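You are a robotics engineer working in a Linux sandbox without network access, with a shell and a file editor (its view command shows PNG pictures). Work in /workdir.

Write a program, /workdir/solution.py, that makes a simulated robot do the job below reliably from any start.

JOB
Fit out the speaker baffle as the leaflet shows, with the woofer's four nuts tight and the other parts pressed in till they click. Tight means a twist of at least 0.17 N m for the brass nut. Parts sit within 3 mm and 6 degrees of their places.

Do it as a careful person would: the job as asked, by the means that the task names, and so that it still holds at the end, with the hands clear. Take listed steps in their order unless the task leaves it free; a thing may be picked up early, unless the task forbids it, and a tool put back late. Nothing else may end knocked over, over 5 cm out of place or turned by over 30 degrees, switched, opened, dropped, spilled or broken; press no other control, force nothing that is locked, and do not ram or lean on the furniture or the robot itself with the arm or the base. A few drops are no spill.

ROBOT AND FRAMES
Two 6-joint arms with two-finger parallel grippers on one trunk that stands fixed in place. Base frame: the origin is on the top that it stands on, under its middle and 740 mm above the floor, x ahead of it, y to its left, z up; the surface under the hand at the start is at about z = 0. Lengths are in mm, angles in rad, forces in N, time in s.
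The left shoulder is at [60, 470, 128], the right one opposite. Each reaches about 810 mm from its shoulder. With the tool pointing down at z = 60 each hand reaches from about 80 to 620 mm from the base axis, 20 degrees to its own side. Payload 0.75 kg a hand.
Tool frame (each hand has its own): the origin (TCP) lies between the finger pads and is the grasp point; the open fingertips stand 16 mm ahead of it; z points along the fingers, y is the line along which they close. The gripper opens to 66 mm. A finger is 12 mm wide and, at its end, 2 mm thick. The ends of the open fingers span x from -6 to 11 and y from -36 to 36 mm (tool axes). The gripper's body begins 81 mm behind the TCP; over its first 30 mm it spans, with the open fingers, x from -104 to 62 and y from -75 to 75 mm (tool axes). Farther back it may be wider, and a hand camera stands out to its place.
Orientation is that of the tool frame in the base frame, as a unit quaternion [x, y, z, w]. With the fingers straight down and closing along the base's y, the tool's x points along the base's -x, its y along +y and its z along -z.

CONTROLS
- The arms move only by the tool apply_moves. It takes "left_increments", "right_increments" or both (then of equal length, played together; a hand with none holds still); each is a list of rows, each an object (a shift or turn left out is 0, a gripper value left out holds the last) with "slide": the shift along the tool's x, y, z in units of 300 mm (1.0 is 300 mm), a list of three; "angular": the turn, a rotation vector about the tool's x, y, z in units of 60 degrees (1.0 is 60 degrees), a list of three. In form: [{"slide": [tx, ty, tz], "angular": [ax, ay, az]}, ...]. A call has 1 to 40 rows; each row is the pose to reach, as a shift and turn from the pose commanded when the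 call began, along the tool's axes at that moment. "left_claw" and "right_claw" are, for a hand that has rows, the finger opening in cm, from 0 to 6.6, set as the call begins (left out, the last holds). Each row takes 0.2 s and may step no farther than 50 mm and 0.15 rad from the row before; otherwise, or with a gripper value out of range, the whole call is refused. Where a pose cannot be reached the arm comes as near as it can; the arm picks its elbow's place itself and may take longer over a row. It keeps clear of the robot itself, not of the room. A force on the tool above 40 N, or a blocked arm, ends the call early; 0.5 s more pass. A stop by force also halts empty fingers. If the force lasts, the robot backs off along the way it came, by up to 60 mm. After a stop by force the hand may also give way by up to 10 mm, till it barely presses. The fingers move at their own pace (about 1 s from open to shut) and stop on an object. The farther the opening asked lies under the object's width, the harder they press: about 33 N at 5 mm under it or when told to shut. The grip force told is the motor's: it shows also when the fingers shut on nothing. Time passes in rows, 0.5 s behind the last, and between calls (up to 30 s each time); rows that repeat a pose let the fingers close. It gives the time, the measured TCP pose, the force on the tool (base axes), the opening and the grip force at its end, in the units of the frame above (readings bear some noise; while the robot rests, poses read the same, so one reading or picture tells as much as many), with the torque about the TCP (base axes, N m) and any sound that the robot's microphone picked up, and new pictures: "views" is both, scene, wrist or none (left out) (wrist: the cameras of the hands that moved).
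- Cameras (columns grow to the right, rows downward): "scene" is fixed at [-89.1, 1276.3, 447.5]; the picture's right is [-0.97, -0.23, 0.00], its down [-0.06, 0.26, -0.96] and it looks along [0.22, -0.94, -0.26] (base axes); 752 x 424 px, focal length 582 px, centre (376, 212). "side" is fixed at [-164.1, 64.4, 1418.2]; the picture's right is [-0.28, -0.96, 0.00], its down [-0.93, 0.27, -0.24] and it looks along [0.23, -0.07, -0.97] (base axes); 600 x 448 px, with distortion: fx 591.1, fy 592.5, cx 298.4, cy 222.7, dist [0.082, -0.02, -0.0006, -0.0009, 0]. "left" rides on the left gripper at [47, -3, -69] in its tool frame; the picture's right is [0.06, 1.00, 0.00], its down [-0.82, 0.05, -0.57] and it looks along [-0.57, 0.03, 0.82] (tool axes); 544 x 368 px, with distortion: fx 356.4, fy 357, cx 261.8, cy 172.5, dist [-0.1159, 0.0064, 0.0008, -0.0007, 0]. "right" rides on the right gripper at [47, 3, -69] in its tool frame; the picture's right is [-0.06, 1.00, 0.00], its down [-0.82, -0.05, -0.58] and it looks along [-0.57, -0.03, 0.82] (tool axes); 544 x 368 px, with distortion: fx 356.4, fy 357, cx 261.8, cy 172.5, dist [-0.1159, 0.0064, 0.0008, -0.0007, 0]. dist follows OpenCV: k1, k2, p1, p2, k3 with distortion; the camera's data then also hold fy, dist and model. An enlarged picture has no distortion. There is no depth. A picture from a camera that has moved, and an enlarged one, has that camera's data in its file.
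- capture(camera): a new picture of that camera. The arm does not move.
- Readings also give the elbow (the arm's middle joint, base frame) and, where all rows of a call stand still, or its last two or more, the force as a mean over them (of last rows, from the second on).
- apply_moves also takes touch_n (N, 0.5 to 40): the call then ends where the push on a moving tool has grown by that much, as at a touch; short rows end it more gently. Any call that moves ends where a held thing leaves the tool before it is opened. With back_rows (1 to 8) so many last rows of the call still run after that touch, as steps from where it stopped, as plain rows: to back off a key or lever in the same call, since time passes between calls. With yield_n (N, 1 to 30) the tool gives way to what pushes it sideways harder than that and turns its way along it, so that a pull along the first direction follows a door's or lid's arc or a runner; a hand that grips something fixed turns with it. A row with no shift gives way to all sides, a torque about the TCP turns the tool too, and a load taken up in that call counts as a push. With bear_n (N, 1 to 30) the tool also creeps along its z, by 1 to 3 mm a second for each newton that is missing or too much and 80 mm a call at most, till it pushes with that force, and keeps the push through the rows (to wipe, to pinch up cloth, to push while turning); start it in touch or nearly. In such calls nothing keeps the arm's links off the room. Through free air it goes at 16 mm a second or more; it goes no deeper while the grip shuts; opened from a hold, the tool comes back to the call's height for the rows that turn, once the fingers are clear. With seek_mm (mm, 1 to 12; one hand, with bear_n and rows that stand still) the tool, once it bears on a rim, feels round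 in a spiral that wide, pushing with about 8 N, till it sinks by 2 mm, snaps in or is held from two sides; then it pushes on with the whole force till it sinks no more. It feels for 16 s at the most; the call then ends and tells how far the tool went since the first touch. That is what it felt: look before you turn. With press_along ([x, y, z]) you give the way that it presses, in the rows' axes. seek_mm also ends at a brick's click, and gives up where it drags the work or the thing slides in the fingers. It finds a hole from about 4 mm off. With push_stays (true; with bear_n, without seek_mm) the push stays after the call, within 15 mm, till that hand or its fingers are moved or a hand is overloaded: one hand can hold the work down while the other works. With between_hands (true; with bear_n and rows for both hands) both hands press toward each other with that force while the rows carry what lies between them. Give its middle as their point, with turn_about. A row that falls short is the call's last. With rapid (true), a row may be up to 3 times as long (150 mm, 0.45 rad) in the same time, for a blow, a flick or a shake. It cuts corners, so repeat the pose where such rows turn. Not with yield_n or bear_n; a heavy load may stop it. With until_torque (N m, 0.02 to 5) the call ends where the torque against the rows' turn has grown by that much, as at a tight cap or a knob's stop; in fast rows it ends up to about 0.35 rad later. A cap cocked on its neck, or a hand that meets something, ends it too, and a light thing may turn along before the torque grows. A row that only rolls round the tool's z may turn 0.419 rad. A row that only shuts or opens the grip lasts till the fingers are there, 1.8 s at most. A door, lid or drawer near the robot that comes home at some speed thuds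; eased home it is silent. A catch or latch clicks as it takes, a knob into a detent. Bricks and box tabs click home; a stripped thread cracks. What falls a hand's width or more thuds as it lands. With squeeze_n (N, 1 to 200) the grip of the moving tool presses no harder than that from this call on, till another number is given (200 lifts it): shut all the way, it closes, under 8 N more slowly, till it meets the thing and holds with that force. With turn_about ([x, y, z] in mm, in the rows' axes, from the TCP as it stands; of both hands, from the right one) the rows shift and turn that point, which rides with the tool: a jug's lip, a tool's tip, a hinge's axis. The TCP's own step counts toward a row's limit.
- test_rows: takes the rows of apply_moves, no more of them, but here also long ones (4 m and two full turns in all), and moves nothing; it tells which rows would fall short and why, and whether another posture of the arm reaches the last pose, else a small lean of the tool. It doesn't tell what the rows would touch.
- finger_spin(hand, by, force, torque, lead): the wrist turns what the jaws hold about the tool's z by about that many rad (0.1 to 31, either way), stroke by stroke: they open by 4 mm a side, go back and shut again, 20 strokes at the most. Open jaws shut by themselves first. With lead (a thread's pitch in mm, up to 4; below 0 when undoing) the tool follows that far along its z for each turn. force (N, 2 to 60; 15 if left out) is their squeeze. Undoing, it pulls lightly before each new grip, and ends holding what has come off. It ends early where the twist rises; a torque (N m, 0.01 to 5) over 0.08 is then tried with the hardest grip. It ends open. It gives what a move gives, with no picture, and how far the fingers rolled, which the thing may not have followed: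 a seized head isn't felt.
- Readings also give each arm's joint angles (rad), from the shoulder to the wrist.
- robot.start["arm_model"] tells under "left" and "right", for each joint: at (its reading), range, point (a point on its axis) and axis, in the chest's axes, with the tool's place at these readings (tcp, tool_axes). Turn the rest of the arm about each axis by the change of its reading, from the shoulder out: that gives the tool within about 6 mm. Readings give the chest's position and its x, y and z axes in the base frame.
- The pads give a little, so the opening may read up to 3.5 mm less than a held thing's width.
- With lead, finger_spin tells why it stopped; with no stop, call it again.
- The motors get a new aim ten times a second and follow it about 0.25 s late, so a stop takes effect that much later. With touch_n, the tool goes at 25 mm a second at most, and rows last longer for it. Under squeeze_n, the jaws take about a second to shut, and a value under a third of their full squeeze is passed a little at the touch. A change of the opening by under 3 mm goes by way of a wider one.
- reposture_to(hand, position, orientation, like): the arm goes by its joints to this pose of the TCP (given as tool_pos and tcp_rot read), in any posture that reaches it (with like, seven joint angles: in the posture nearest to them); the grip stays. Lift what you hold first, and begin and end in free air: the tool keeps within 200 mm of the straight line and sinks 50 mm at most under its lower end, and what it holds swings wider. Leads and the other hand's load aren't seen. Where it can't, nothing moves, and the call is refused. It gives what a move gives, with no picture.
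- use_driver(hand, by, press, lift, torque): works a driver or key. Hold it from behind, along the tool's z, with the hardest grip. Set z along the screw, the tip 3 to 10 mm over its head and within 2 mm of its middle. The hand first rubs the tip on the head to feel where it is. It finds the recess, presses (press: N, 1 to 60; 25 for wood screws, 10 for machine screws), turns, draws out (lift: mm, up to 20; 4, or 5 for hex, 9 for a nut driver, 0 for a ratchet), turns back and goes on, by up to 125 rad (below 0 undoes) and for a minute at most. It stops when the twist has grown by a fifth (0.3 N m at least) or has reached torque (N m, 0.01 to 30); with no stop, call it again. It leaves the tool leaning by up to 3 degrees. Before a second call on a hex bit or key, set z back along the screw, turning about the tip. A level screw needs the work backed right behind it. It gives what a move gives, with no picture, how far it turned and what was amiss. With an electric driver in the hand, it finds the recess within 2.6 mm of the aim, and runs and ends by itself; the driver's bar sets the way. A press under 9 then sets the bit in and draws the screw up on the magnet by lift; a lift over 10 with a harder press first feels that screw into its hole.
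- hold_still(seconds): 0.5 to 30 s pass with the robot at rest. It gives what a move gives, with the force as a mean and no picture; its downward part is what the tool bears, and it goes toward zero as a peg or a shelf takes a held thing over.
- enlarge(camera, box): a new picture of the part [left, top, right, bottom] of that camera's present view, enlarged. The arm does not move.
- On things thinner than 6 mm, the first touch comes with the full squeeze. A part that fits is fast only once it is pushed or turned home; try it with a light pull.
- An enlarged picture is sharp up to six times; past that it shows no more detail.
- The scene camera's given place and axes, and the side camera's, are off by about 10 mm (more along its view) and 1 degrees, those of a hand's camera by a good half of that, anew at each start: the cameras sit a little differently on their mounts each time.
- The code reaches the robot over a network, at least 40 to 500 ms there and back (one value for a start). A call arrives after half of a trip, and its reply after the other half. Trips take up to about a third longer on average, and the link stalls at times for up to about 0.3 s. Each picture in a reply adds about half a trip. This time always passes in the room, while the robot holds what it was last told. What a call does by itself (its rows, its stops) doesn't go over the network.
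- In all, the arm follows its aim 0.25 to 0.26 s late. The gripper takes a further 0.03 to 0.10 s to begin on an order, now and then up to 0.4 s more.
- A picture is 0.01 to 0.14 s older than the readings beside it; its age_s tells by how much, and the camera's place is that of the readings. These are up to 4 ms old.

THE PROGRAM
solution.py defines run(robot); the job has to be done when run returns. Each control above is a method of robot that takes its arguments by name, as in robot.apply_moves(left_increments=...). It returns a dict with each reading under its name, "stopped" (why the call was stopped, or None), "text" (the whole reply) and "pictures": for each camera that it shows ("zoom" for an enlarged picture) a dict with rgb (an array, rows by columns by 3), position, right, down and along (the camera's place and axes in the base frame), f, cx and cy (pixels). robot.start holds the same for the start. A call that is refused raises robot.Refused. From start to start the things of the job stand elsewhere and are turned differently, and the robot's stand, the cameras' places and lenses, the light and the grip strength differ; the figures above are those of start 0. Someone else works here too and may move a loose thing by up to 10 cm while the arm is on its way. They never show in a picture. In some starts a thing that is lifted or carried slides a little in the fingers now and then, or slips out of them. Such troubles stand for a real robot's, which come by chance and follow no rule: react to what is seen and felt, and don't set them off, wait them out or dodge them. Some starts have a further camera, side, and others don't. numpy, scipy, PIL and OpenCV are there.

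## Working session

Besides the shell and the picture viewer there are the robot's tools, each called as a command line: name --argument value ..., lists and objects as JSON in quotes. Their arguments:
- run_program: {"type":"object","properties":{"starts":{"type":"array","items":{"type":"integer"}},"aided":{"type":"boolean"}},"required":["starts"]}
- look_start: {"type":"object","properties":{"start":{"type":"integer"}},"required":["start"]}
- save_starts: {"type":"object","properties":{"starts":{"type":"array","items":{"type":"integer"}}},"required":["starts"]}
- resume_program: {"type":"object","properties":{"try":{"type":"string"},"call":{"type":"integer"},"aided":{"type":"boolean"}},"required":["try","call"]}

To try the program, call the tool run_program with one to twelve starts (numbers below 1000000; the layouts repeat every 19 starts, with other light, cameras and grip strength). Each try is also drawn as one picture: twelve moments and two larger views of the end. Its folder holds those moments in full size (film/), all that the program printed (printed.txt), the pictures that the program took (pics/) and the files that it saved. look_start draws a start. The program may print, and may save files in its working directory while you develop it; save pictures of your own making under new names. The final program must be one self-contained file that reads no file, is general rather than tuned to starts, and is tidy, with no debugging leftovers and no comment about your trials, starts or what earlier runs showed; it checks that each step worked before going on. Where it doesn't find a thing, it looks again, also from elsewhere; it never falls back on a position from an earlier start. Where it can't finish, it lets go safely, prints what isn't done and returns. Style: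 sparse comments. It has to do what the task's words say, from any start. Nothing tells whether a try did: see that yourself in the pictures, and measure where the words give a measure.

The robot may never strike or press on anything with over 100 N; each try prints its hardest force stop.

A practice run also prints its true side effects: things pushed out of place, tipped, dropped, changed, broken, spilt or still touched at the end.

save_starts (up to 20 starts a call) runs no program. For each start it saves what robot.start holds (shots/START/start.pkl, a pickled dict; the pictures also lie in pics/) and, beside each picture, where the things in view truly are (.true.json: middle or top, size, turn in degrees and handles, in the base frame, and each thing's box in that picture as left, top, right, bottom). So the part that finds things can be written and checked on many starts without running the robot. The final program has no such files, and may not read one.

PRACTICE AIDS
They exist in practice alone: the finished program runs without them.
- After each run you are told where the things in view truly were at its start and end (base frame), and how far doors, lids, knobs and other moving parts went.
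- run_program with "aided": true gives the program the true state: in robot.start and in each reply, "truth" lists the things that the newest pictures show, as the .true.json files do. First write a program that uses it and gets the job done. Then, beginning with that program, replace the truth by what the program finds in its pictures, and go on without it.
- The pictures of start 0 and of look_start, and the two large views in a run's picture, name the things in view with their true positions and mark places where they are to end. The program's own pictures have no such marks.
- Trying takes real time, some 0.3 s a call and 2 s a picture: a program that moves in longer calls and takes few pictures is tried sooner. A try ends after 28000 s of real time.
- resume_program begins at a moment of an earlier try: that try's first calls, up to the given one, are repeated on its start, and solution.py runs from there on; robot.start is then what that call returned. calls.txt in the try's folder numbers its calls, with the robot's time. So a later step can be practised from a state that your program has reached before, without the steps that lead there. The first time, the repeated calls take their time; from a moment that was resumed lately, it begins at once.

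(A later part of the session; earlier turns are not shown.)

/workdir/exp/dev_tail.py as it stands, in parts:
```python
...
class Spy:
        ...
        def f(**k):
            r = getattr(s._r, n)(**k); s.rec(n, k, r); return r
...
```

```bash
cd /workdir; cat src/j_scout.py src/k_fit.py
```

```text
def distinct(poses, count, angle=0.3):
    """The first few poses that are turned unlike each other."""
    chosen = []
    for pose in poses:
        if len(chosen) < count and all(norm(pose.minus(other)[3:]) > angle for other in chosen):
            chosen.append(pose)
    return chosen


class Mosaic:
    """Views of the bench laid over each other, without the things that are known."""

    CELL, HALF = 3, 210

    def __init__(self, views, bench):
        self.views, self.centre = views, bench.board.pose.p + UP * 22
        steps = np.arange(-self.HALF, self.HALF + 1) * self.CELL
        self.grid = self.centre + np.stack(np.broadcast_arrays(steps, steps[:, None], 0), -1)
        self.allowed = bench.holds(self.grid.reshape(-1, 3)).reshape(self.grid.shape[:2])
        self.layers, self.masks = [], []
        for view in views:
            colours, seen = view.plan(np.log(view.rgb.astype(np.float32) + 12), self.centre, self.HALF, self.CELL)
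            slant = np.linalg.norm((self.grid - view.pose.p)[..., :2], axis=2) / (view.pose.p[2] - 22)
            seen = cv2.erode(np.float32(seen & (slant < 1.2) & self.allowed), np.ones((3, 3)))
            free = np.dstack([seen] * 3)
            usual = cv2.blur(colours * free, (45, 45)) / (cv2.blur(free, (45, 45)) + 1e-4)
            gx, gy = cv2.Sobel(colours, -1, 1, 0) / 8, cv2.Sobel(colours, -1, 0, 1) / 8
            scale = (gx * gx + gy * gy).sum(2) + 0.015
            layer = np.dstack([colours - usual, (gy * gy - gx * gx).sum(2) / scale, -2 * (gx * gy).sum(2) / scale, seen])
            self.layers.append((seen > 0, (layer * np.exp(-2 * slant ** 2)[..., None])[seen > 0].astype(np.float16)))
            self.masks.append(np.uint8(seen))
        for x, y, r, z0, z1 in bench.fixtures.rods:
            self.hide(np.vstack([vec(x, y, z) + COMPASS * (r + 5) for z in (z0, min(z1, 170))]))
        for box in bench.tubs.blocks:
            self.hide(bench.board.pose @ np.array(list(itertools.product(*zip(box[:3], box[3:])))))
        self.hide(bench.leaflet.pose @ np.array([(x, -4, z) for x in (-214, 214) for z in (0, 200)]))

    def hide(self, points):
        for view, mask in zip(self.views, self.masks):
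            hull = cv2.convexHull((cast(points, view.pose.p, self.centre) / self.CELL + self.HALF).round().astype(np.int32))
            cv2.fillConvexPoly(mask, hull, 0)
            cv2.polylines(mask, [hull], True, 0, 3)

    def leads(self, kind):
        """Places that have that kind's colour and outline; the likeliest first."""
        total = np.zeros((*self.allowed.shape, 6), np.float32)
        for (seen, layer), mask in zip(self.layers, self.masks):
            total[seen] += layer * mask[seen][:, None]
        mean = total[..., :5] / (total[..., 5:] + 0.1)
        size, ridges, score = kind.size / self.CELL, cv2.GaussianBlur(mean[..., 3:], (0, 0), 0.6), 0
        for R in attitudes(kind):
            stencil = stencil_of(kind.rough, resting(kind, R, 0, 0, 0), vec(1, 2, 3000), UP * 22, round(size * 1.3) + 2, self.CELL)
            score = np.maximum(score, sum(cv2.filter2D(ridges[..., i], -1, stencil[..., i]) for i in (0, 1)) / -stencil[..., 2].sum())
        score *= np.clip(cv2.GaussianBlur(mean[..., :3] @ np.float32(kind.tint), (0, 0), size * 0.3) + 0.4, 0, 1) * self.allowed
        peaks = np.argwhere((score == cv2.dilate(score, np.ones((round(size + 5) | 1,) * 2))) & (score > 0.02))
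        return sorted(((self.grid[y, x], score[y, x] * 0.15) for y, x in peaks), key=lambda lead: -lead[1])


class Scout:
    """Finds the things on the bench with the hands' cameras."""

    FACE = np.array([(x, y, PANEL) for x in range(-150, 151, 20) for y in range(-85, 86, 17) if math.hypot(x + 82, y) > 56])
    PLAINEST_FIRST = (WOOFER, CROSSOVER, LARGE_COIL, SMALL_COIL, TWEETER, NUT, LARGE_CAPACITOR, RESISTOR, SMALL_CAPACITOR, PORT)

    def __init__(self, hands):
        self.hands, self.arms, self.bench = hands, hands.arms, hands.bench
        self.false_leads, self.dropped = [], False

    def spot_baffle(self, view, near=None):
        """The baffle's pose as this view shows it, or None."""
        centre = (near @ (UP * PANEL)) if near else view.ground(view.centre - (0, 50), BOARD_TOP + PANEL)[0]
        yaws = near.yaw + np.arange(-9, 10, 3) * DEG if near else np.arange(0, 360, 4) * DEG
        poses = slide([view], BAFFLE, [flat(*centre[:2], BOARD_TOP, yaw) for yaw in yaws], centre, 120 if near else 260, 4)
        fits = [view.fit(self.bench.assembly, pose, (16, 10, 6, 4, 3), trust_of(25, 4)) for pose in poses[:4]]
        fit = max(fits, key=merit)
        red, green, blue = view.colours(fit.pose @ self.FACE).T
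        tan = (red - blue > 0.4) & (red > green) & (red - green < 0.55)
        return fit if fit.share > 0.55 and fit.count > 160 and tan.sum() > max(15, len(tan) / 4) else None

    def find_baffle(self):
        shots = [Shot(arm, arm.q, arm.picture()) for arm in self.arms]
        strip = np.array(list(itertools.product(range(160, 441, 20), range(-400, 401, 20), [BOARD_TOP + PANEL])))
        for heights in ((380, 330), (300,), ()):
            fits = [fit for arm, q, picture in shots if (fit := self.spot_baffle(arm.view(picture, q)))]
            if fits:
                pose = max(fits, key=merit).pose
                self.bench.baffle = Thing(BAFFLE, flat(*pose.p[:2], BOARD_TOP, pose.yaw))
                self.bench.lay_board(flat(*pose.p[:2], 0, -math.pi / 2))
                return
            if heights:
                shots = [shot for arm, tools in self.hands.coverage(strip, 1, heights).items() for shot in self.hands.shoot(arm, tools)]
        raise Setback('the baffle was not found')

    def find_baffle_again(self):
        baffle = self.bench.baffle
        for arm in sorted(self.arms, key=lambda arm: arm not in self.hands.out):
            for tool in self.hands.circle(arm, baffle.pose @ (UP * PANEL)):
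                for _, q, picture in self.hands.shoot(arm, [tool]):
                    view = arm.view(picture, q)
                    if fit := self.spot_baffle(view, baffle.pose) or self.spot_baffle(view):
                        x, y, _ = view.ground(view.pixels(fit.pose.p), BOARD_TOP)[0]
                        log(' baffle again', vec(x, y, BOARD_TOP) - baffle.pose.p, fit.share, fit.count, truth(baffle))
                        return self.bench.move_baffle(flat(x, y, BOARD_TOP, fit.pose.yaw))

    def place_of(self, thing, views, reach):
        """The pose of the board or the leaflet, from a guess."""
        poses = [thing.pose.nudged(vec(0, 0, 0, 0, 0, turn * DEG)) for turn in np.arange(-12, 12.1, 1.5)]
        pose = slide(views, thing.kind, poses, thing.pose.p + UP * 6, reach, 4)[0]
        others = [(BAFFLE.shape, self.bench.baffle.pose)]
        for spans in ((10, 6), (5, 4)):
            fits = [view.fit(thing.kind.alone, pose, spans, trust_of((4, 4, 1), (0.1, 0.1, 0.5)), others) for view in views]
            pose = consensus(pose, fits, trust_of((5, 5, 0.001), (0.001, 0.001, 1)))
        log(thing.kind.name, pose.p, pose.yaw / DEG, sum(fit.share * fit.count for fit in fits) / sum(fit.count for fit in fits))
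        return pose if sum((fit.share - 0.45) * fit.count for fit in fits) > 0 else thing.pose

    def match(self, views, kind, point):
        """The part of that kind that best explains the views near a point, and how well."""
        cage = point + COMPASS * (kind.size * 0.7 + 8)
        views = sorted(views, key=lambda view: norm((view.pose.p - point) * (1.6, 1.6, 1)) / (view.sees(view.pixels(cage)).mean() + 0.01) ** 2)
        views = [view for view in views[:3] if view.sees(view.pixels(cage)).mean() > 0.6]
        if not views:
            return None, 0
        poses = [resting(kind, R, *point[:2], self.bench.ground(point)) for R in attitudes(kind) if R[2, 2] > -0.5]
        poses = slide(views, kind, poses, poses[0] @ (UP * kind.height / 2), 14 + kind.size / 2, 1.5 if kind.size < 40 else 2.5)
        best, others = (None, 0, -math.inf), self.bench.screens(point, [])
        for pose in distinct(poses, 7):
            fits = [view.fit([(kind.rough, Pose())], pose, (6, 4, 3), trust_of(4, 4), others) for view in views]
            share = sum(fit.share * fit.count for fit in fits) / max(sum(fit.count for fit in fits), 1)
            if (total := sum(merit(fit) for fit in fits)) > best[2]:
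                best = Thing(kind, consensus(pose, fits, trust_of((9, 9, 0.5), (0.3, 0.3, 5)))), share, total
        return best[:2]

    def recognise(self, view, part, reach):
        """The fit of a part near where it is thought to be, whichever way it lies."""
        kind, middle = part.kind, part.middle
        heights = self.bench.ground(middle + COMPASS * (kind.size + 6))
        turns = list(attitudes(kind, 2.5)) if kind.size < 40 else [spin(UP * (part.pose.yaw + turn * DEG)) for turn in range(-6, 7, 3)]
        families = [([resting(kind, R, *middle[:2], ground) for R in turns], 0.4, 1.0) for ground in set(heights)]
        if np.ptp(heights) and kind.size < 40:
            ledge = unit(np.cross(heights @ COMPASS, UP))
            families.append(([resting(kind, spin(ledge * lean * DEG) @ R, *middle[:2], heights.min())
                              for R in turns if R[2, 2] > 0.9 for lean in range(12, 37, 6)], 3, 0.9))
        others, rated = self.bench.screens(middle, [part]), []
        for poses, play, odds in families:
            for pose in distinct(slide([view], kind, poses, middle, reach, max(0.8, kind.size / 40)), 10, 0.3 if odds == 1 else 0.08):
                fit = view.fit(kind.alone, pose, (12, 8, 5, 4), trust_of((6, 6, 0.7), (play, play, 8)), others)
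                sunk = -BOARD.shape.distance(self.bench.board.pose.inv() @ fit.pose @ kind.shape.points).min()
                rated.append((merit(fit) * odds * (1 if pose.tilt < 1 else 0.85) * (1 if sunk < 3 else 0.5), fit))
        fit = max(rated, key=lambda r: r[0])[1]
        log(' recognise', kind.name, 'moved', Thing(kind, fit.pose).middle - middle, 'foot', fit.pose.p, 'tilt', fit.pose.tilt / DEG, fit.share, fit.count)
        draw(view, [(kind.alone, fit.pose, others)], 'see' + kind.name)
        return fit

    def missing(self):
        wanted = [slot.kind for slot in STEPS]
        for part in self.bench.parts:
            wanted.remove(part.kind)
        return wanted

    def identify(self, views, kinds, doubt=0.0):
        """Adds the parts of these kinds that the views show."""
        bench, mosaic = self.bench, Mosaic(views, self.bench)
        for thing in bench.parts + ([] if self.dropped else [bench.baffle]):
            mosaic.hide(thing.pose @ thing.kind.shape.points)
        for kind in [kind for kind in self.PLAINEST_FIRST if kind in kinds]:
            found = []
            for point, score in mosaic.leads(kind)[:kinds.count(kind) + (2 if kind.size > 40 else 6 if kind is PORT else 4)]:
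                part, share = self.match(views, kind, point)
                if part and share > 0.38:
                    x, y, _ = bench.board.pose.inv() @ part.middle
                    on_label = x < -290 and abs(y + 113) < 9
                    misled = sum(other is kind and norm(place - part.middle) < 20 for other, place in self.false_leads)
                    found.append((share + 1.5 * score - 0.2 * (on_label and kind is RESISTOR) - 0.25 * misled, part))
            log(' candidates', kind.name, [(round(m, 2), p.middle.round().tolist(), round(p.pose.tilt / DEG)) for m, p in sorted(found, key=lambda f: -f[0])][:kinds.count(kind) + 2])
            for rating, part in sorted(found, key=lambda f: -f[0]):
                apart = all(other.kind.shape.distance(other.pose.inv() @ part.middle[None])[0] > 3 for other in bench.things)
                if rating > 0.6 + doubt and apart and kind in self.missing():
                    bench.parts.append(part)
                    mosaic.hide(part.pose @ kind.shape.points)

    def sweep(self, points, heights):
        poses = self.hands.coverage(points, 2, heights)
        arms = sorted(self.arms, key=lambda arm: arm not in self.hands.out)
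        return [arm.view(picture, q) for arm in arms for _, q, picture in self.hands.shoot(arm, poses[arm])]

    def find_again(self, part):
        """Forgets a part that is not where it should be, and looks around that place."""
        self.bench.parts.remove(part)
        self.false_leads.append((part.kind, part.middle))
        area = self.bench.area(14)
        near = area[np.linalg.norm((area - part.middle)[:, :2], axis=1) < 125]
        if len(near) and (views := self.sweep(near, (300, 340))):
            self.identify(views, [part.kind], 0.1)

    def find_rest(self, heights):
        """Looks over the whole bench anew."""
        views = self.sweep(self.bench.area(20), heights)
        self.bench.parts = self.bench.fitted
        self.identify(views, self.missing())

    def survey(self):
        """Calibrates the arms on the baffle and finds the things."""
        self.find_baffle()
        baffle, shots, sights = self.bench.baffle, [], []
        for arm, tools in self.hands.coverage(self.bench.area(20), 2, (380, 320)).items():
            own = self.hands.shoot(arm, tools + self.hands.circle(arm, baffle.pose @ vec(-10, 0, PANEL)))
            arm.find_fingers([shot.picture for shot in own] + [arm.lens])
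            for _, q, picture in own:
                view = arm.view(picture, q)
                if view.sees(view.pixels(baffle.pose @ self.FACE)).mean() > 0.35 and (fit := self.spot_baffle(view, baffle.pose)):
                    sights.append(sight_of(arm, q, view, fit))
            shots += own
        log('sights', [s.arm.side[0] for s in sights], 'shots', [s.arm.side[0] for s in shots])
        if any(sum(sight.arm is arm for sight in sights) < 2 for arm in self.arms):
            raise Setback('the baffle was seen too seldom')
        baffle.pose = calibrate(self.arms, sights, baffle.pose)
        views = [arm.view(picture, q) for arm, q, picture in shots]
        self.bench.lay_board(self.place_of(self.bench.board, views, 140))
        self.bench.leaflet.pose = self.place_of(self.bench.leaflet, views, 80)
        self.identify(views, self.missing())


class Porter:
    """Picks parts up and sets them down."""

    def __init__(self, scout, planner):
        self.scout, self.planner, self.hands, self.bench = scout, planner, scout.hands, scout.bench
        self.way_back = None

    def inspect(self, part, arm, like):
        """Finds the part's exact pose from close by, and tells how clearly it shows."""
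        for arm in [arm] + [other for other in self.hands.arms if other is not arm]:
            if tool := self.hands.outlook(arm, part, like):
                self.hands.go(arm, tool, claw=OPEN)
                fit = self.scout.recognise(arm.look(part.bounds(20)), part, 20)
                log('  truth', truth(part), now())
                if fit.share > {PORT: 0.42, RESISTOR: 0.55}.get(part.kind, 0.5) and fit.count > 80:
                    part.pose = untwisted(part.kind, fit.pose)
                    return fit.share
                break
        self.scout.find_again(part)
        raise Setback('the %s is not where it was' % part.kind.name)

    def prepare(self, part, slot):
        """A plan for the part, made after a look with the arm that is to take it."""
        picks = self.planner.picks(part)
        plan, seen_by = self.planner.direct(part, slot, picks) or next(iter(picks), None), None
        for _ in range(2):
            arm = plan.arm if plan else min(self.hands.arms, key=lambda arm: norm(arm.linkage.shoulder - part.middle))
            if arm is not seen_by:
                share = self.inspect(part, arm, (part.pose @ plan.grasp).R if plan else None)
                plan, seen_by = self.planner.plan(part, slot), arm
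        log(part.kind.name, plan.arm.side, 'final' if plan.final else 'relay', plan.cost, 'lean', 180 - plan.grasp.tilt / DEG, 'to', plan.goal.p, 'tilt', plan.goal.tilt / DEG, 't', now())
        return plan, share

    def pick(self, part, plan, share):
        arm, kind, tool = plan.arm, part.kind, part.pose @ plan.grasp
        back = -tool.axis * (((tool.p - part.pose @ kind.shape.points) @ tool.axis).max() + TIP + 10)
        self.planner.failed.append(tool)
        self.hands.go(arm, tool.shifted(back), claw=plan.opening)
        view = arm.look()
        poses = [part.pose] + slide([view], kind, [part.pose], part.middle, 7, max(0.6, kind.size / 40))
        others = self.bench.screens(part.middle, [part])
        fit = max((view.fit(kind.alone, pose, (10, 7, 5), trust_of((2, 2, 1), (0.3, 0.3, 1.5)), others) for pose in poses), key=merit)
        log(' before grasp', fit.pose.minus(part.pose) * (1, 1, 1, 57, 57, 57), fit.share, fit.count, truth(part))
        draw(view, [(kind.alone, fit.pose, others)], 'pre' + kind.name)
        if fit.count > 20 and fit.share < max(0.3, 0.55 * share):
            raise Setback('the %s has moved' % kind.name)
        part.pose, tool = fit.pose, fit.pose @ plan.grasp
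        arm.settle(tool.shifted(back), 2.5)
        arm.line(tool, 7)
        if arm.settle(tool, 1.5) > 4:
            raise Setback('the hand does not get down to the %s' % kind.name)
        arm.grip(0)
        log(' gripped', arm.opening, 'of', plan.width, tool.minus(arm.tool)[:3], felt(arm))
        if abs(arm.opening - plan.width + 1) > 4:
            arm.grip(plan.width + 4)
            raise Setback('the fingers missed the %s' % kind.name)
        self.planner.failed.pop()
        held = arm.tool.inv() @ part.pose
        R = swing(held.R @ plan.grasp.R[:, 1], EY) @ held.R
        arm.load, arm.held = part, Pose(R, held @ (UP * kind.height / 2) * (1, 0, 1) - R[:, 2] * kind.height / 2)
        self.way_back = plan._replace(goal=part.pose)
        arm.line(arm.tool.shifted(UP * 18), 8, rest=0)

    def check_load(self, arm, view):
        """Sees how the part sits in the fingers."""
        kind, tool = arm.load.kind, arm.tool
        trust, pose = trust_of((2, 0.7, 2), (1, 3, 1), tool.R), tool @ arm.held
        fit = view.fit(kind.alone, pose, (14, 8, 5, 4), trust)
        if fit.share < 0.55:
            for x, z, turn in itertools.product((-5, 0, 5), (-4, 0, 4, 8), (-12, 0, 12)):
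                slid = tool @ Pose(spin(EY * turn * DEG), (x, 0, z)) @ arm.held
                fit = max(fit, view.fit(kind.alone, slid, (14, 8, 5, 4), trust), key=lambda fit: fit.share * min(fit.count, 40))
        log(' in hand', (tool.inv() @ fit.pose).minus(arm.held) * (1, 1, 1, 57, 57, 57), (tool.inv() @ fit.pose).p, fit.share, fit.count, arm.opening)
        if fit.share > 0.35:
            arm.held = tool.inv() @ fit.pose
        arm.load.pose = tool @ arm.held

    def release(self, arm, opening):
        arm.relax(claw=opening)
        arm.load = None
        arm.line(arm.tool.shifted(UP * 15 - arm.tool.axis * 35), 12)

    def set_down(self, plan):
        arm, part = plan.arm, plan.arm.load
        points, opening = part.kind.shape.points, min(plan.opening, plan.width + 10)

        def tool():
            righted = plan.goal @ arm.held.inv()
            return righted if self.bench.clearance(arm, righted, opening, part) > 0 else plan.goal @ plan.grasp

        self.hands.go(arm, tool().shifted(UP * 22))
        self.check_load(arm, arm.look())
        lower = (tool() @ arm.held @ points)[:, 2].min() - (plan.goal @ points)[:, 2].min() + 1.5
        arm.line(tool().shifted(-UP * lower), 5, bear=0)
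        part.pose = untwisted(part.kind, arm.tool @ arm.held)
        log(' set down', part.pose.p - plan.goal.p, felt(arm))
        self.release(arm, opening)

    def recover(self):
        """Leaves the hands empty and raised."""
        for arm in list(self.hands.out):
            for _ in range(3):
                with contextlib.suppress(Setback):
                    self.put_back(arm)
            arm.load = None
            with contextlib.suppress(Setback):
                arm.relax(claw=arm.opening + 8)
                arm.line(arm.raised(arm.tool, 100), 12)

    def put_back(self, arm):
        if part := arm.load:
            arm.grip(0)
            if arm.opening > 5:
                return self.set_down(self.way_back)
            x, y, _ = below = arm.tool @ arm.held @ (UP * part.kind.height / 2)
            part.pose = resting(part.kind, self.way_back.goal.R, x, y, self.bench.ground(below))
            arm.load, self.scout.dropped = None, True
            log(' DROPPED', part.kind.name, below)


class Fitter:
    """Puts parts into their slots and makes them fast."""

    # The fingers' opening and the point for pressing a part in with the fingertips, where that is not its top with shut fingers.
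    BUTTONS = {PORT: (29.5, (0, 0, 66)), CROSSOVER: (41, (0, -3, PLATE)), LARGE_COIL: (16, (0, 0, 22)), SMALL_COIL: (12, (0, 0, 18))}

    def __init__(self, porter):
        self.porter, self.planner, self.hands, self.bench = porter, porter.planner, porter.hands, porter.bench
        self.least_share = 0.38

    @property
    def clicks(self):
        return sum(arm.snaps - arm.pops for arm in self.hands.arms)

    def sight(self, view, slot):
        """Updates the baffle's pose so that it is exact at the slot."""
        bench, carrier = self.bench, self.bench.carrier(slot)
        on_baffle = carrier.seat or Pose()
        point = carrier.pose @ slot.place.p
        others = bench.screens(point, [bench.baffle] + [part for part in bench.fitted if part.kind is not NUT])
        spans, play = ((7, 5, 3), 0.4) if any(arm.load and arm.load.kind in BULKY for arm in self.hands.arms) else ((14, 8, 5, 4), 1)
        rough = view.fit(bench.assembly, bench.baffle.pose, spans, trust_of(vec(2.5, 2.5, 1) * play, vec(0.3, 0.3, 0.7) * play), others)
        if rough.count > 50 and rough.share < self.least_share:
            self.least_share *= 0.9
            log(' CARRIER LOST', rough.share, rough.count)
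            draw(view, [(bench.assembly, rough.pose, others)], 'lost' + slot.kind.name)
            raise Astray('the baffle is not where it was')
        bench.move_baffle(rough.pose)
        others = bench.screens(point, [carrier])
        fit = view.fit(carrier.kind.alone, carrier.pose, (4, 3), trust_of((0.7, 0.7, 0.3), (0.1, 0.1, 0.3)), others)
        exact, level = fit.pose @ slot.place.p, flat(0, 0, 0, (fit.pose @ on_baffle.inv()).yaw)
        bench.move_baffle(level.shifted(exact - level @ on_baffle @ slot.place.p))
        log(' carrier', exact - point, 'yaw', level.yaw / DEG, 'z', bench.baffle.pose.p[2], rough.share, rough.count, fit.share, fit.count)
        draw(view, [(carrier.kind.alone, fit.pose, others)] + [(a.load.kind.alone, a.load.pose, ()) for a in self.hands.arms if a.load], 'hover' + slot.kind.name)

    def preview(self, slot, plan):
        """Sights the slot with the empty hand, from where a bulky part will hide it."""
        tool = self.bench.carrier(slot).pose @ plan.goal @ plan.grasp
        self.hands.go(plan.arm, plan.arm.raised(tool.shifted(UP * (slot.travel + 30)), 85), claw=OPEN)
        self.sight(plan.arm.look(), slot)

    def insert(self, slot, plan):
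        """Puts the held part into its slot and lets go of it."""
        arm, part, carrier = plan.arm, plan.arm.load, self.bench.carrier(slot)
        planned = (carrier.pose @ plan.goal @ plan.grasp).R

        def goal(height):
            place = carrier.pose @ plan.goal @ flat(0, 0, height, twist / part.kind.radius)
            if part.kind.period:
                return place @ arm.held.inv()
            R = swing(planned @ arm.held.axis, UP) @ planned
            return Pose(R, place.p - R @ arm.held.p)

        for twist, height in ((0, 30), (1.2, 15), (-1.2, 15)):
            self.hands.go(arm, goal(slot.travel + height))
            for close in (False, True):
                if close:
                    arm.line(goal(slot.travel + 13), 8)
                view = arm.look()
                self.porter.check_load(arm, view)
                if close or part.kind not in BULKY:
                    self.sight(view, slot)
                if self.bench.clearance(arm, goal(0), plan.width + 4, part) < -0.5:
                    raise Setback('the %s sits askew in the fingers' % part.kind.name)
            log(' hover', arm.tool.p - goal(0).p, goal(0).minus(arm.tool)[3:] * 57, felt(arm))
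            if self.sink(arm, slot, goal(0)):
                part.seat = (carrier.seat or Pose()) @ plan.goal
                self.bench.move_baffle(self.bench.baffle.pose)
                with contextlib.suppress(Setback):
                    self.porter.release(arm, plan.width + 10)
                arm.load = None
                return
            arm.relax()
            arm.line(arm.tool.shifted(UP * (goal(slot.travel + 6).p - arm.tool.p)), 4)
        self.planner.failed.append(goal(0))
        raise Setback('the %s does not go in' % part.kind.name)

    def sink(self, arm, slot, goal):
        """Lowers the part till it rests or clicks, feeling for the hole if it stands on the rim; tells whether it is in.
        Coils are let go on their posts, since a hand that holds a seated coil pries the crossover board off."""
        end = slot.travel - 6 if slot.kind in COILS else -3
        rim = max(slot.travel - 4.5, 2) + 3 * (slot.kind in CAPACITORS)
        most, snaps, sought = 4 if slot.kind in UNCLIPPED + COILS else 24, arm.snaps, False
        for force in arm.descend(goal, slot.travel):
            height = arm.tool.p[2] - goal.p[2]
            if arm.opening < 5:
                raise Setback('the %s has slipped out' % slot.kind.name)
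            if height < end or height < rim and force > most or height < 1.5 and arm.snaps > snaps:
                return True
            if height > rim and force > 11:
                if sought:
                    return False
                arm.relax()
                arm.feel_in()
                sought = True
                log('  sought', arm.tool.p - goal.p, felt(arm))
        return height < rim

    def review(self, arm, slot, part):
        """Looks at a fitted part; tells how clearly it shows in its place, and how far over that it stands."""
        view = arm.look()
        self.sight(view, slot)
        fit = view.fit(part.kind.alone, part.pose, (10, 7, 4), trust_of((0.5, 0.5, 3), 0.5), self.bench.screens(part.middle, [part]))
        log(' review', part.pose.inv() @ fit.pose.p, fit.share, fit.count, truth(part), truth(self.bench.baffle))
        draw(view, [(part.kind.alone, fit.pose, ())], 'review' + part.kind.name)
        return fit.share, fit.pose.p[2] - part.pose.p[2]

    def press(self, slot, part):
        """Presses on a fitted part with the fingertips till it clicks."""
        opening, point = self.BUTTONS.get(part.kind, (0, UP * part.kind.height))
        arm, tool = self.planner.touch(part, point, opening)
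        on_part, snaps = part.pose.inv() @ tool, arm.snaps
        self.hands.go(arm, tool.shifted(UP * 30), claw=max(opening, 30))
        height = max(self.review(arm, slot, part)[1], 0)
        tool = part.pose @ on_part
        arm.line(tool.shifted(UP * (height + 13)), 8, claw=opening, rest=3)
        for force in arm.descend(tool, height + 2):
            if force > 26 or arm.tool.p[2] < tool.p[2] + (2.5 if arm.snaps > snaps else -6):
                break
        arm.relax()
        arm.line(arm.tool.shifted(UP * 35), 8)

    def screw(self, slot, nut):
        """Runs a nut down its stud by strokes of the wrist, then tightens it."""
        play = 29
        arm, tool = self.planner.touch(nut, UP * 3.5, play)

        def grasp(off_axis=0.0):
            R = swing(arm.tool.axis, -UP) @ arm.tool.R
            return Pose(R, nut.pose @ (UP * 3.5) - R @ vec(off_axis, 0, TIP))

        rolls = [(self.bench.clearance(arm, tool @ flat(0, 0, 0, roll - arm.solve(tool)[5]), play + 6, nut) > 0, roll)
                 for roll in np.linspace(-2.8, 2.8, 29)]
        free = max(([roll for _, roll in run] for clear, run in itertools.groupby(rolls, lambda r: r[0]) if clear), key=len, default=[0])
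        first, last = free[0], free[-1]
        if last - first < 1.5:
            self.planner.failed.append(tool)
            raise Setback('there is no room to turn the nut')
        self.hands.go(arm, tool.shifted(UP * 30), claw=play)
        self.review(arm, slot, nut)
        arm.line(grasp(), 7)
        log(' screw', arm.side, first, last, now())
        snug, stops, slips = False, 0, 0
        for stroke in range(round(110 / (last - first)) + 12):
            arm.roll(max(first, min(arm.q[5], last - 1.2) - 0.2) if snug else first, 0.41, 2, claw=play)
            if snug:
                height = self.review(arm, slot, nut)[1]
            arm.settle(grasp(2.5 * snug), 1.2 if snug else 1.6, 1)
            start = arm.q[5]
            log('  stroke from', arm.tool.p - grasp().p, 'q5', start, felt(arm))
            if snug:
                stopped = arm.roll(start + 1.1, 0.05, 5, claw=0, until_torque=max(0.2, 0.28 - 0.02 * slips))
            else:
                if stroke % 9 == 0:
                    arm.grip(0)
                    arm.push(5)
                stopped = arm.roll(last, 0.41 if nut.turned < 30 else 0.2, 4, claw=0, until_torque=0.12)
            nut.turned += arm.q[5] - start
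            log('  tighten' if snug else '  turn', nut.turned, arm.tool.p - grasp().p, 'q5', arm.q[5], felt(arm))
            if stroke % 9 == 0:
                arm.relax()
            if arm.opening < 8:
                raise Setback('the nut is not between the fingers')
            stops = stops + 1 if 'torque' in stopped else 0
            slips += snug and not stops and nut.turned > 36
            snug = stops > 0
            if stops == 3:
                if nut.turned > 30 or height < -2.5:
                    return self.porter.release(arm, play)
                arm.roll(first, 0.2, 0)
                nut.turned, snug, stops = 0.0, False, 0
        raise Setback('the nut does not come tight')
```

```bash
cd /workdir; cat src/l_job.py
```

```text
class Job:
    """Works through the leaflet's steps."""

    def __init__(self, robot):
        arms = [Arm(robot, side) for side in ('left', 'right')]
        self.bench = Bench(arms)
        self.hands = Hands(arms, self.bench)
        self.scout = Scout(self.hands)
        self.porter = Porter(self.scout, Planner(self.bench, arms))
        self.fitter = Fitter(self.porter)
        self.placed, self.done, self.silent = [], 0, []
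        self.heights = itertools.cycle([(300, 260), (400, 350), (340,)])

    def persist(self, tries, step, *args):
        for tries_left in range(tries - 1, -1, -1):
            try:
                return step(*args)
            except Setback as setback:
                log('SETBACK', setback, now(), last_text())
                self.porter.recover()
                if not tries_left:
                    raise
                if isinstance(setback, Astray):
                    self.scout.find_baffle_again()

    def place(self, slot):
        """Takes a part to its slot, by way of other places if need be."""
        if not self.bench.loose(slot.kind):
            self.scout.find_rest(next(self.heights))
        target = self.bench.carrier(slot).pose @ slot.place.p
        part = min(self.bench.loose(slot.kind), key=lambda part: norm(part.middle - target), default=None)
        if not part:
            raise Setback('the %s was not found' % slot.kind.name)
        for _ in range(4):
            plan, share = self.porter.prepare(part, slot)
            if plan.final and part.kind in BULKY:
                self.fitter.preview(slot, plan)
            self.porter.pick(part, plan, share)
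            if plan.final:
                return self.fit(slot, part, plan)
            self.porter.set_down(plan)
        raise Setback('the %s cannot be brought to its place' % slot.kind.name)

    def fit(self, slot, part, plan):
        clicks, share, height = self.fitter.clicks, 1, 0
        self.fitter.insert(slot, plan)
        with contextlib.suppress(Astray):
            share, height = self.fitter.review(plan.arm, slot, part)
        if self.fitter.clicks <= clicks and (share < 0.35 or height > 5):
            part.seat = None
            raise Setback('the %s is not in its place' % slot.kind.name)
        return part

    def secure(self):
        """Presses parts again while a click is missing or undone: first the latest and what carries it, then the others."""
        clipped = [(slot, part) for slot, part in self.placed[::-1] if slot.kind not in UNCLIPPED]
        carrier = [(slot, part) for slot, part in clipped[1:] if slot.kind is CROSSOVER]
        for slot, part in (clipped[:1] + carrier) * 2 + clipped[1:]:
            if self.fitter.clicks + len(self.silent) < len(clipped):
                with contextlib.suppress(Setback):
                    self.persist(2, self.fitter.press, slot, part)
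        if self.fitter.clicks + len(self.silent) < len(clipped):
            self.silent.append(clipped[0][1].kind.name)

    def work(self):
        self.persist(3, self.scout.survey)
        if self.scout.missing():
            self.scout.find_rest(next(self.heights))
        log('surveyed', now(), 'missing', [kind.name for kind in self.scout.missing()], survey_report(self))
        for slot in STEPS:
            part = self.persist(10, self.place, slot)
            self.placed.append((slot, part))
            if slot.kind is NUT:
                self.persist(4, self.fitter.screw, slot, part)
            self.secure()
            self.done += 1
            log('DONE', slot.kind.name, 'clicks', self.fitter.clicks, now())

    def stand_clear(self):
        for arm in list(self.hands.out):
            with contextlib.suppress(Setback):
                self.persist(2, self.hands.park, arm)


def run(robot):
    job = Job(robot)
    try:
        job.work()
    except Setback as setback:
        print('Stopped, because %s. Not done: %s.' % (setback, ', '.join(slot.kind.name for slot in STEPS[job.done:])))
    job.stand_clear()
    if job.silent:
        print('No click was heard from: %s.' % ', '.join(job.silent))
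    elif job.done == len(STEPS):
        print('The baffle is fitted out.')
```

```bash
cd /workdir; cp -r src /tmp/src_bak5; cat tmp/p2.py; cat exp/res.py; cat tmp/c2.py; cat tmp/h1.py; ls runs | tail -12; grep -a -v crept runs/024_start40/out.txt | grep -a -n -A28 "DONE small coil" | cut -c1-220
```

```text
import sys
sys.argv=sys.argv[:1]+sys.argv[1:]
src=open('/workdir/tmp/p1.py').read().split("if __name__")[0]; exec(src)
def upto(n,name):
    arms,b=world(n); pl=Planner(b,arms)
    for slot in STEPS:
        target=b.carrier(slot).pose@slot.place.p
        part=min(b.loose(slot.kind),key=lambda p:norm(p.middle-target),default=None)
        if not part: continue
        if slot.kind.name==name: return arms,b,pl,slot,part
        part.seat=(b.carrier(slot).seat or Pose())@slot.place; b.move_baffle(b.baffle.pose)
def why(b,arm,tool,opening,skip):
    if tool.axis[2]>-0.45: return 'axis'
    if not arm.reaches(tool): return 'reach'
    r=b.clearance(arm,tool,opening,skip)
    if r<0.5:
        pts=tool@gripper_points(min(opening,OPEN))
        g={'floor':pts[:,2].min(),'fix':b.fixtures.distance(pts).min(),'leeway':b.leeway(pts).min(),'elbow':b.leeway(arm.linkage.links(arm.solve(tool))[0][None])[0]-10}
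        for t in b.around(pts[0],170,[skip]): g[t.kind.name]=t.kind.shape.distance(t.pose.inv()@pts).min()
        k=min(g,key=g.get); return '%s %.1f'%(k,g[k])
    if b.pinch(tool)>12: return 'pinch %.0f'%b.pinch(tool)
    if arm.overload(tool,skip)>0: return 'overload'
    if b.clearance(arm,tool.shifted(UP*15-tool.axis*35),opening,skip)<0.5: return 'back'
    return 'ok'

def restore(robot, src, call, done):
    """done = number of finished steps"""
    src = '/workdir/runs/' + src
    L = pickle.load(open(src + '/log.pkl', 'rb'))[:call + 1]; V = pickle.load(open(src + '/views.pkl', 'rb'))
    start = L[0][2]
    for p in start['pictures'].values(): p['rgb'] = cv2.imdecode(p['rgb'], 1)
    class R:
        Refused = robot.Refused
        def __getattr__(s, n): return getattr(robot, n)
    r = R(); r.start = start
    spy = _SPY[0] = Spy(r)
    job = Job(spy); b = job.bench
    S = next(v for v in V if 'survey' in v)
    last = next(x[2] for x in L[::-1] if 'time' in x[2])
    for a in job.hands.arms: a.errors = S['errors'][a.side]; a.read(last)
    job.hands.out = [a for a in job.hands.arms if a.tool.p[2] < 330]
    b.baffle = Thing(BAFFLE, Pose(*S['baffle'])); b.lay_board(Pose(*S['board']))
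    T = {}
    first = None
    for n, k, x in L:
        for t in x.get('truth') or []:
            if t['name'] not in NAMES: continue
            if t['name'] == 'speaker baffle' and first is None: first = t
            same = [i for i, u in T.items() if u['name'] == t['name'] and (t['name'] != 'brass nut' or norm(np.subtract(u['centre'], t['centre'])) < 15)]
            T[same[0] if same else len(T)] = t
    T = list(T.values()); tb = next(t for t in T if t['name'] == 'speaker baffle')
    off = (b.baffle.pose.p - first['centre']) * (1, 1, 0)
    b.baffle.pose = flat(*(off + tb['centre'])[:2], b.baffle.pose.p[2], b.baffle.pose.yaw + (tb['yaw'] - first['yaw']) * DEG)
    for i, slot in enumerate(STEPS):
        if i < done:
            p = Thing(slot.kind, Pose()); p.seat = (b.carrier(slot).seat or Pose()) @ slot.place; b.parts.append(p); job.placed.append((slot, p))
        elif slot.kind is not NUT:
            p = true_thing(next(t for t in T if NAMES[t['name']] is slot.kind)); p.pose = p.pose.shifted(off); b.parts.append(p)
    if done < 5:
        T = [t for t in T[::-1] if t['name'] == 'brass nut' and t['centre'][2] < 30][:5 - max(done, 1)]
        for t in T: p = true_thing(t); p.pose = p.pose.shifted(off); b.parts.append(p)
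    b.move_baffle(b.baffle.pose); job.done = done
    job.hands.arms[0].snaps = sum(s.kind not in UNCLIPPED for s in STEPS[:done])
    return job
def run(robot):
    try: experiment(robot); log('END', now())
    except Exception:
        import traceback; log(traceback.format_exc()); print(traceback.format_exc())
    dump()
import sys,pickle,numpy as np
np.set_printoptions(precision=1,suppress=True,linewidth=200)
a=sys.argv[1:]
while a:
    d,i0,i1=a[:3]; a=a[3:]; L=pickle.load(open('/workdir/runs/'+d+'/log.pkl','rb')); print(d); q0=None
    for i in range(int(i0),int(i1)+1):
        n,k,r=L[i]
        if n!='apply_moves': print(i,n); continue
        s='left' if 'left_increments' in k else 'right'; q=np.array(r[s+'_joint angles'])[[0,1,3,4,5,6]]; q0=q if q0 is None else q0
        print(i,r['time'],s[0],len(k[s+'_increments']),np.array(r[s+'_tool_pos']),'F',np.array(r[s+'_contact_force']),'M',(np.array(r[s+'_moment'])*100).round(),'dq',((q-q0)*1000).round(),'w',r[s+'_grip_width'],r.get('heard') or '',r['stopped'] or '')
import sys,pickle
for d in sys.argv[1:]:
    L=pickle.load(open(d+'/log.pkl','rb')); print(d)
    for i,(n,k,r) in enumerate(L):
        if r.get('heard'):
            s='left' if 'left_increments' in k else 'right'
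            print(i,r['time'],n,{a:b for a,b in k.items() if 'incre' not in a},len(k.get(s+'_increments',[])),r['heard'],r[s+'_contact_force'],r[s+'_tool_pos'],r[s+'_grip_width'])
022_start6
023_start6
024_start39
024_start40
024_start43
024_start44
024_start45
024_start48
024_start50
024_start53
024_start54
024_start55
414:DONE small coil clicks 5 1494.90
415- recognise resistor moved [ 0.1 -0.3 -4. ] foot [ 169.4 -363.     6.1] tilt 90.33 0.84 193
416-  truth T[162, -369, 6] tilt 90 yaw -152 1498.50
417-resistor right relay 9.69 lean 90.31 to [ 123.4 -247.4    6.1] tilt 90.33 t 1498.50
418- before grasp [ 0.5  0.6 -0.1  0.  -0.1 -0.2] 0.83 102 T[162, -369, 6] tilt 90 yaw -152
419- gripped 14.20 of 15 [-1.2  0.8 -0.7] F[3.  2.9 0. ] Mz 0.02 w 14.2/20 t 1511 
420- in hand [-2.  -0.1  1.6  0.2 -6.7 -1. ] [-8.3  7.4 11.8] 0.63 68 14.20
421- set down [ 1.1  0.  -0.6] F[-1.6 -4.6  3.7] Mz 0.00 w 14.2/20 t 1517 
422- recognise resistor moved [-0.4 -0.5  0.4] foot [ 136.9 -255.6    5.8] tilt 89.91 0.77 107
423-  truth T[121, -252, 6] tilt 90 yaw -122 1523.50
424-resistor right relay 6.81 lean 40.00 to [ 129.8 -251.2    0. ] tilt 0.00 t 1523.50
425- before grasp [ 1.  -0.4  0.2 -0.1 -0.2 -0.2] 0.54 175 T[121, -252, 6] tilt 90 yaw -122
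426- gripped 39.20 of 40 [-0.7 -0.4  0.3] F[-2.7  2.7  3.3] Mz -0.07 w 39.2/20 t 1536 
427- in hand [ 1.2  0.   3.3 -0.1 12.7  0.1] [-0.1  0.  24.4] 0.55 156 39.20
428- set down [-0.5  0.5 -1.1] F[ 3.   3.5 -1. ] Mz 0.01 w 39.2/20 t 1545 
429- recognise resistor moved [2.9 1.5 0.7] foot [ 132.1 -249.2   14.6] tilt 179.60 0.86 133
430-  truth T[122, -249, 8] tilt 180 yaw -61 1553.70
431-SETBACK there is no way to grasp the resistor 1553.70 
432- recognise resistor moved [ 0.5  0.2 -0.4] foot [ 132.6 -249.    14.2] tilt 179.17 0.76 115
433-  truth T[122, -249, 8] tilt 180 yaw -61 1565.80
434-SETBACK there is no way to grasp the resistor 1565.80 
435- recognise resistor moved [-0.3  0.1 -0. ] foot [ 132.3 -249.    14.2] tilt 179.19 0.77 115
436-  truth T[122, -249, 8] tilt 180 yaw -61 1575.70
437-SETBACK there is no way to grasp the resistor 1575.70 
438- recognise resistor moved [0.4 0.2 0.1] foot [ 132.7 -248.8   14.3] tilt 179.16 0.77 115
439-  truth T[122, -249, 8] tilt 180 yaw -61 1584.50
440-SETBACK there is no way to grasp the resistor 1584.50 
441- recognise resistor moved [-0.2 -0.1  0. ] foot [ 132.6 -248.9   14.3] tilt 179.17 0.77 115
442-  truth T[122, -249, 8] tilt 180 yaw -61 1594.40
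```

```bash
cd /workdir; cat exp/dev_tail.py exp/truth.py exp/dev_run.py
```

```text
# ---------------- dev harness ----------------
import pickle, time as _time
np.set_printoptions(precision=1, suppress=True, linewidth=170)
_LOG = open('out.txt', 'w'); _REC = []; _TRUTH = {}
def log(*a): _LOG.write(' '.join(('%.2f' % x) if isinstance(x, float) else str(x) for x in a) + '\n'); _LOG.flush()
def dump(): pickle.dump(_REC, open('log.pkl', 'wb'))
class Spy:
    def __init__(s, robot): s._r = robot; s.start = robot.start; s.Refused = robot.Refused; s.truth = list(robot.start.get('truth') or []); s.rec('start', {}, robot.start)
    def rec(s, n, k, r):
        q = dict(r)
        if r.get('pictures'):
            q['pictures'] = {c: dict(p, rgb=cv2.imencode('.png', p['rgb'])[1]) for c, p in r['pictures'].items()}
            s.truth = r.get('truth') or []
        _REC.append((n, {a: b for a, b in k.items()}, q))
    def __getattr__(s, n):
        def f(**k):
            r = getattr(s._r, n)(**k); s.rec(n, k, r); return r
        return f
def draw(view, items, name):
    im = view.rgb[:, :, ::-1].astype(np.uint8).copy(); m = view.blind > 0; im[m] = im[m] // 2 + np.uint8([50, 0, 50])
    for k, (pieces, pose, others) in enumerate(items):
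        for x, y in view.edges(pieces, pose, others)[1]: cv2.circle(im, (int(x * 8), int(y * 8)), 7, [(0, 0, 255), (0, 255, 0), (255, 0, 255), (255, 255, 0)][k % 4], -1, cv2.LINE_AA, 3)
    cv2.imwrite('o_%03d_%s.jpg' % (len(_REC), name.replace(' ', '_')), im)

_VIEWS = []
def trace(arm, view, q): view.rgb is arm.lens["rgb"] or _VIEWS.append(dict(i=len(_REC) - 1, side=arm.side, q=q, R=view.pose.R, p=view.pose.p, errors=arm.errors.copy(), opening=arm.opening, load=arm.load and arm.load.kind.name))
def now(): return next(r['time'] for n, k, r in _REC[::-1] if 'time' in r)
def dump(): pickle.dump(_REC, open('log.pkl', 'wb')); pickle.dump(_VIEWS, open('views.pkl', 'wb'))
def txt(r): return ' | '.join(l for l in r['text'].split('\n') if not l.startswith(('left', 'right', 'chest', 'time', 'truth', 'stops so far'))).replace('; the commanded pose is now the measured one', ';=')[:300]

NAMES = {'speaker baffle': BAFFLE, 'speaker board': BOARD, **{s.kind.name: s.kind for s in STEPS}}
def true_thing(t):
    k = NAMES[t['name']]; R = spin(UP * t['yaw'] * DEG) @ spin(EX * (t['tilt'] if t['tilt'] > 60 else 0) * DEG)
    return Thing(k, untwisted(k, Pose(R, np.array(t['centre']) - R[:, 2] * k.height / 2)))
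def all_truth():
    T = {}
    for n, k, r in _REC:
        now_ = [t for t in r.get('truth') or [] if t['name'] in NAMES]
        for t in now_:
            same = [k for k, u in T.items() if u['name'] == t['name'] and (t['name'] != 'brass nut' or norm(np.subtract(u['centre'], t['centre'])) < 15)]
            T[same[0] if same else len(T)] = t
    return list(T.values())

_SPY = [None]
def truth(thing):
    c = [t for t in _SPY[0].truth if NAMES.get(t['name']) is thing.kind]
    t = min(c, key=lambda t: norm(thing.middle - t['centre'])) if c else None
    return t and 'T%s tilt %s yaw %s' % ([round(x) for x in t['centre']], t['tilt'], round(t['yaw']))
def last_text(): return txt(next(r for n, k, r in _REC[::-1] if 'time' in r))
def felt(arm):
    r = next(r for n, k, r in _REC[::-1] if 'time' in r)
    return 'F%s Mz %.2f w %.1f/%.0f t %.0f %s' % (np.array(r[arm.side + '_contact_force']), r[arm.side + '_moment'][2], arm.opening, r[arm.side + '_finger_force'], r['time'], txt(r).replace('\n', ' ')[:200])
def survey_report(job):
    T = all_truth(); out = []
    _VIEWS.append({'survey': len(_REC), 'errors': {a.side: a.errors for a in job.hands.arms}, 'baffle': (job.bench.baffle.pose.R, job.bench.baffle.pose.p), 'board': (job.bench.board.pose.R, job.bench.board.pose.p)})
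    for a in job.hands.arms: log(a.side, a.errors[:3], a.errors[3:11] / DEG, a.errors[11:14], a.errors[14:] / DEG)
    for p in job.bench.things:
        e = min([norm((p.middle - t['centre'])[:2]) for t in T if NAMES[t['name']] is p.kind] or [-1])
        if e > 8: out.append((p.kind.name, round(e)))
    return 'off', out
_run = run
def run(robot):
    _SPY[0] = Spy(robot)
    try: _run(_SPY[0]); log('END', now())
    except Exception:
        import traceback; log(traceback.format_exc()); print(traceback.format_exc())
    dump()
```

```bash
cd /workdir; ls runs/024_start40/o_*resistor* | head -12; cat tmp/p1.py | head -50; python3 - <<'E'
import cv2,glob,numpy as np
fs=sorted(glob.glob('runs/024_start40/o_*resistor*.jpg'),key=lambda f:int(f.split('o_')[1].split('_')[0]))[:6]
ims=[cv2.resize(cv2.imread(f),(544,368)) for f in fs]
cv2.imwrite('tmp/v.png',np.vstack([np.hstack(ims[:3]),np.hstack(ims[3:6])]))
E
```

```text
runs/024_start40/o_1005_seeresistor.jpg
runs/024_start40/o_1013_seeresistor.jpg
runs/024_start40/o_1021_seeresistor.jpg
runs/024_start40/o_1029_seeresistor.jpg
runs/024_start40/o_927_seeresistor.jpg
runs/024_start40/o_932_preresistor.jpg
runs/024_start40/o_943_seeresistor.jpg
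runs/024_start40/o_945_preresistor.jpg
runs/024_start40/o_957_seeresistor.jpg
runs/024_start40/o_965_seeresistor.jpg
runs/024_start40/o_973_seeresistor.jpg
runs/024_start40/o_981_seeresistor.jpg
import pickle,glob,sys,os,json,time
os.chdir('/tmp'); exec(''.join(open(f).read() for f in sorted(glob.glob('/workdir/src/*.py')))); np.set_printoptions(precision=0,suppress=True,linewidth=200)
def log(*a): pass
class R: pass
Arm.admits=lambda s,t: True
NAMES={'speaker baffle':BAFFLE,'speaker board':BOARD,**{x.kind.name:x.kind for x in STEPS}}
def world(n):
    r=R(); r.start=pickle.load(open(f'/workdir/shots/{n%19}/start.pkl','rb')); arms=[Arm(r,s) for s in('left','right')]; b=Bench(arms); T={}
    for f in glob.glob(f'/workdir/shots/{n%19}/pics/*.true.json'):
        for t in json.load(open(f))['things']: T[t['name']+str(t['centre'])]=t
    for t in T.values():
        if t['name'] not in NAMES: continue
        k=NAMES[t['name']]; Rm=spin(UP*t['yaw']*DEG)@spin(EX*(t['tilt'] if t['tilt']>60 else 0)*DEG); th=Thing(k,untwisted(k,Pose(Rm,np.array(t['centre'])-Rm[:,2]*k.height/2)))
        if k is BAFFLE: th.pose=flat(*t['centre'][:2],9,t['yaw']*DEG); b.baffle=th
        elif k is BOARD: b.lay_board(flat(*th.pose.p[:2],0,-90*DEG))
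        else: b.parts.append(th)
    if not b.board: p=b.baffle.pose.p; b.lay_board(flat(330 if p[0]>300 else 280,max(p[1],-220),0,-90*DEG))
    lf=[t for t in T.values() if t['name']=='speaker leaflet']
    b.leaflet.pose=flat(*lf[0]['centre'][:2],2,lf[0]['yaw']*DEG)@Pose(spin(EX*-30*DEG),(0,-88,0)) if lf else b.board.pose@Pose(spin(EX*-30*DEG),(0,180,2))
    for t in b.parts: c=t.middle; t.pose=resting(t.kind,t.pose.R,c[0],c[1],b.ground(c))
    return arms,b
def do(pl,b,slot,part,quiet):
    out=[]
    for i in range(4):
        t0=time.time()
        try: p=pl.plan(part,slot)
        except Setback as s: out.append('FAIL'); break
        tool=part.pose@p.grasp
        out.append('%s %s c%.1f tilt%.0f w%.0f pinch%.0f%s %.1fs'%(p.arm.side[0],'fit' if p.final else 'relay%s/%.0f'%(p.goal.p,p.goal.tilt/DEG),p.cost,180-p.grasp.tilt/DEG,p.width,max(b.pinch(tool),-20),' lever%.0f'%(520+p.arm.overload(tool,part)) if part.kind is WOOFER else '',time.time()-t0))
        if p.final: break
        part.pose=untwisted(part.kind,p.goal)
    else: out.append('FAIL loop')
    if not quiet or len(out)>1 or 'FAIL' in out[-1] or p.cost>4.5: return out
if __name__=='__main__':
  for n in map(int,sys.argv[1:]):
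    arms,b=world(n); pl=Planner(b,arms)
    for slot in STEPS:
        target=b.carrier(slot).pose@slot.place.p
        part=min(b.loose(slot.kind),key=lambda p:norm(p.middle-target),default=None)
        if not part: print(n,slot.kind.name,'unseen'); continue
        m=part.middle; tl=part.pose.tilt/DEG; out=do(pl,b,slot,part,True)
        if out: print(n,slot.kind.name,m,'%.0f'%tl,' -> '.join(out),flush=True)
        part.seat=(b.carrier(slot).seat or Pose())@slot.place; b.move_baffle(b.baffle.pose)
```

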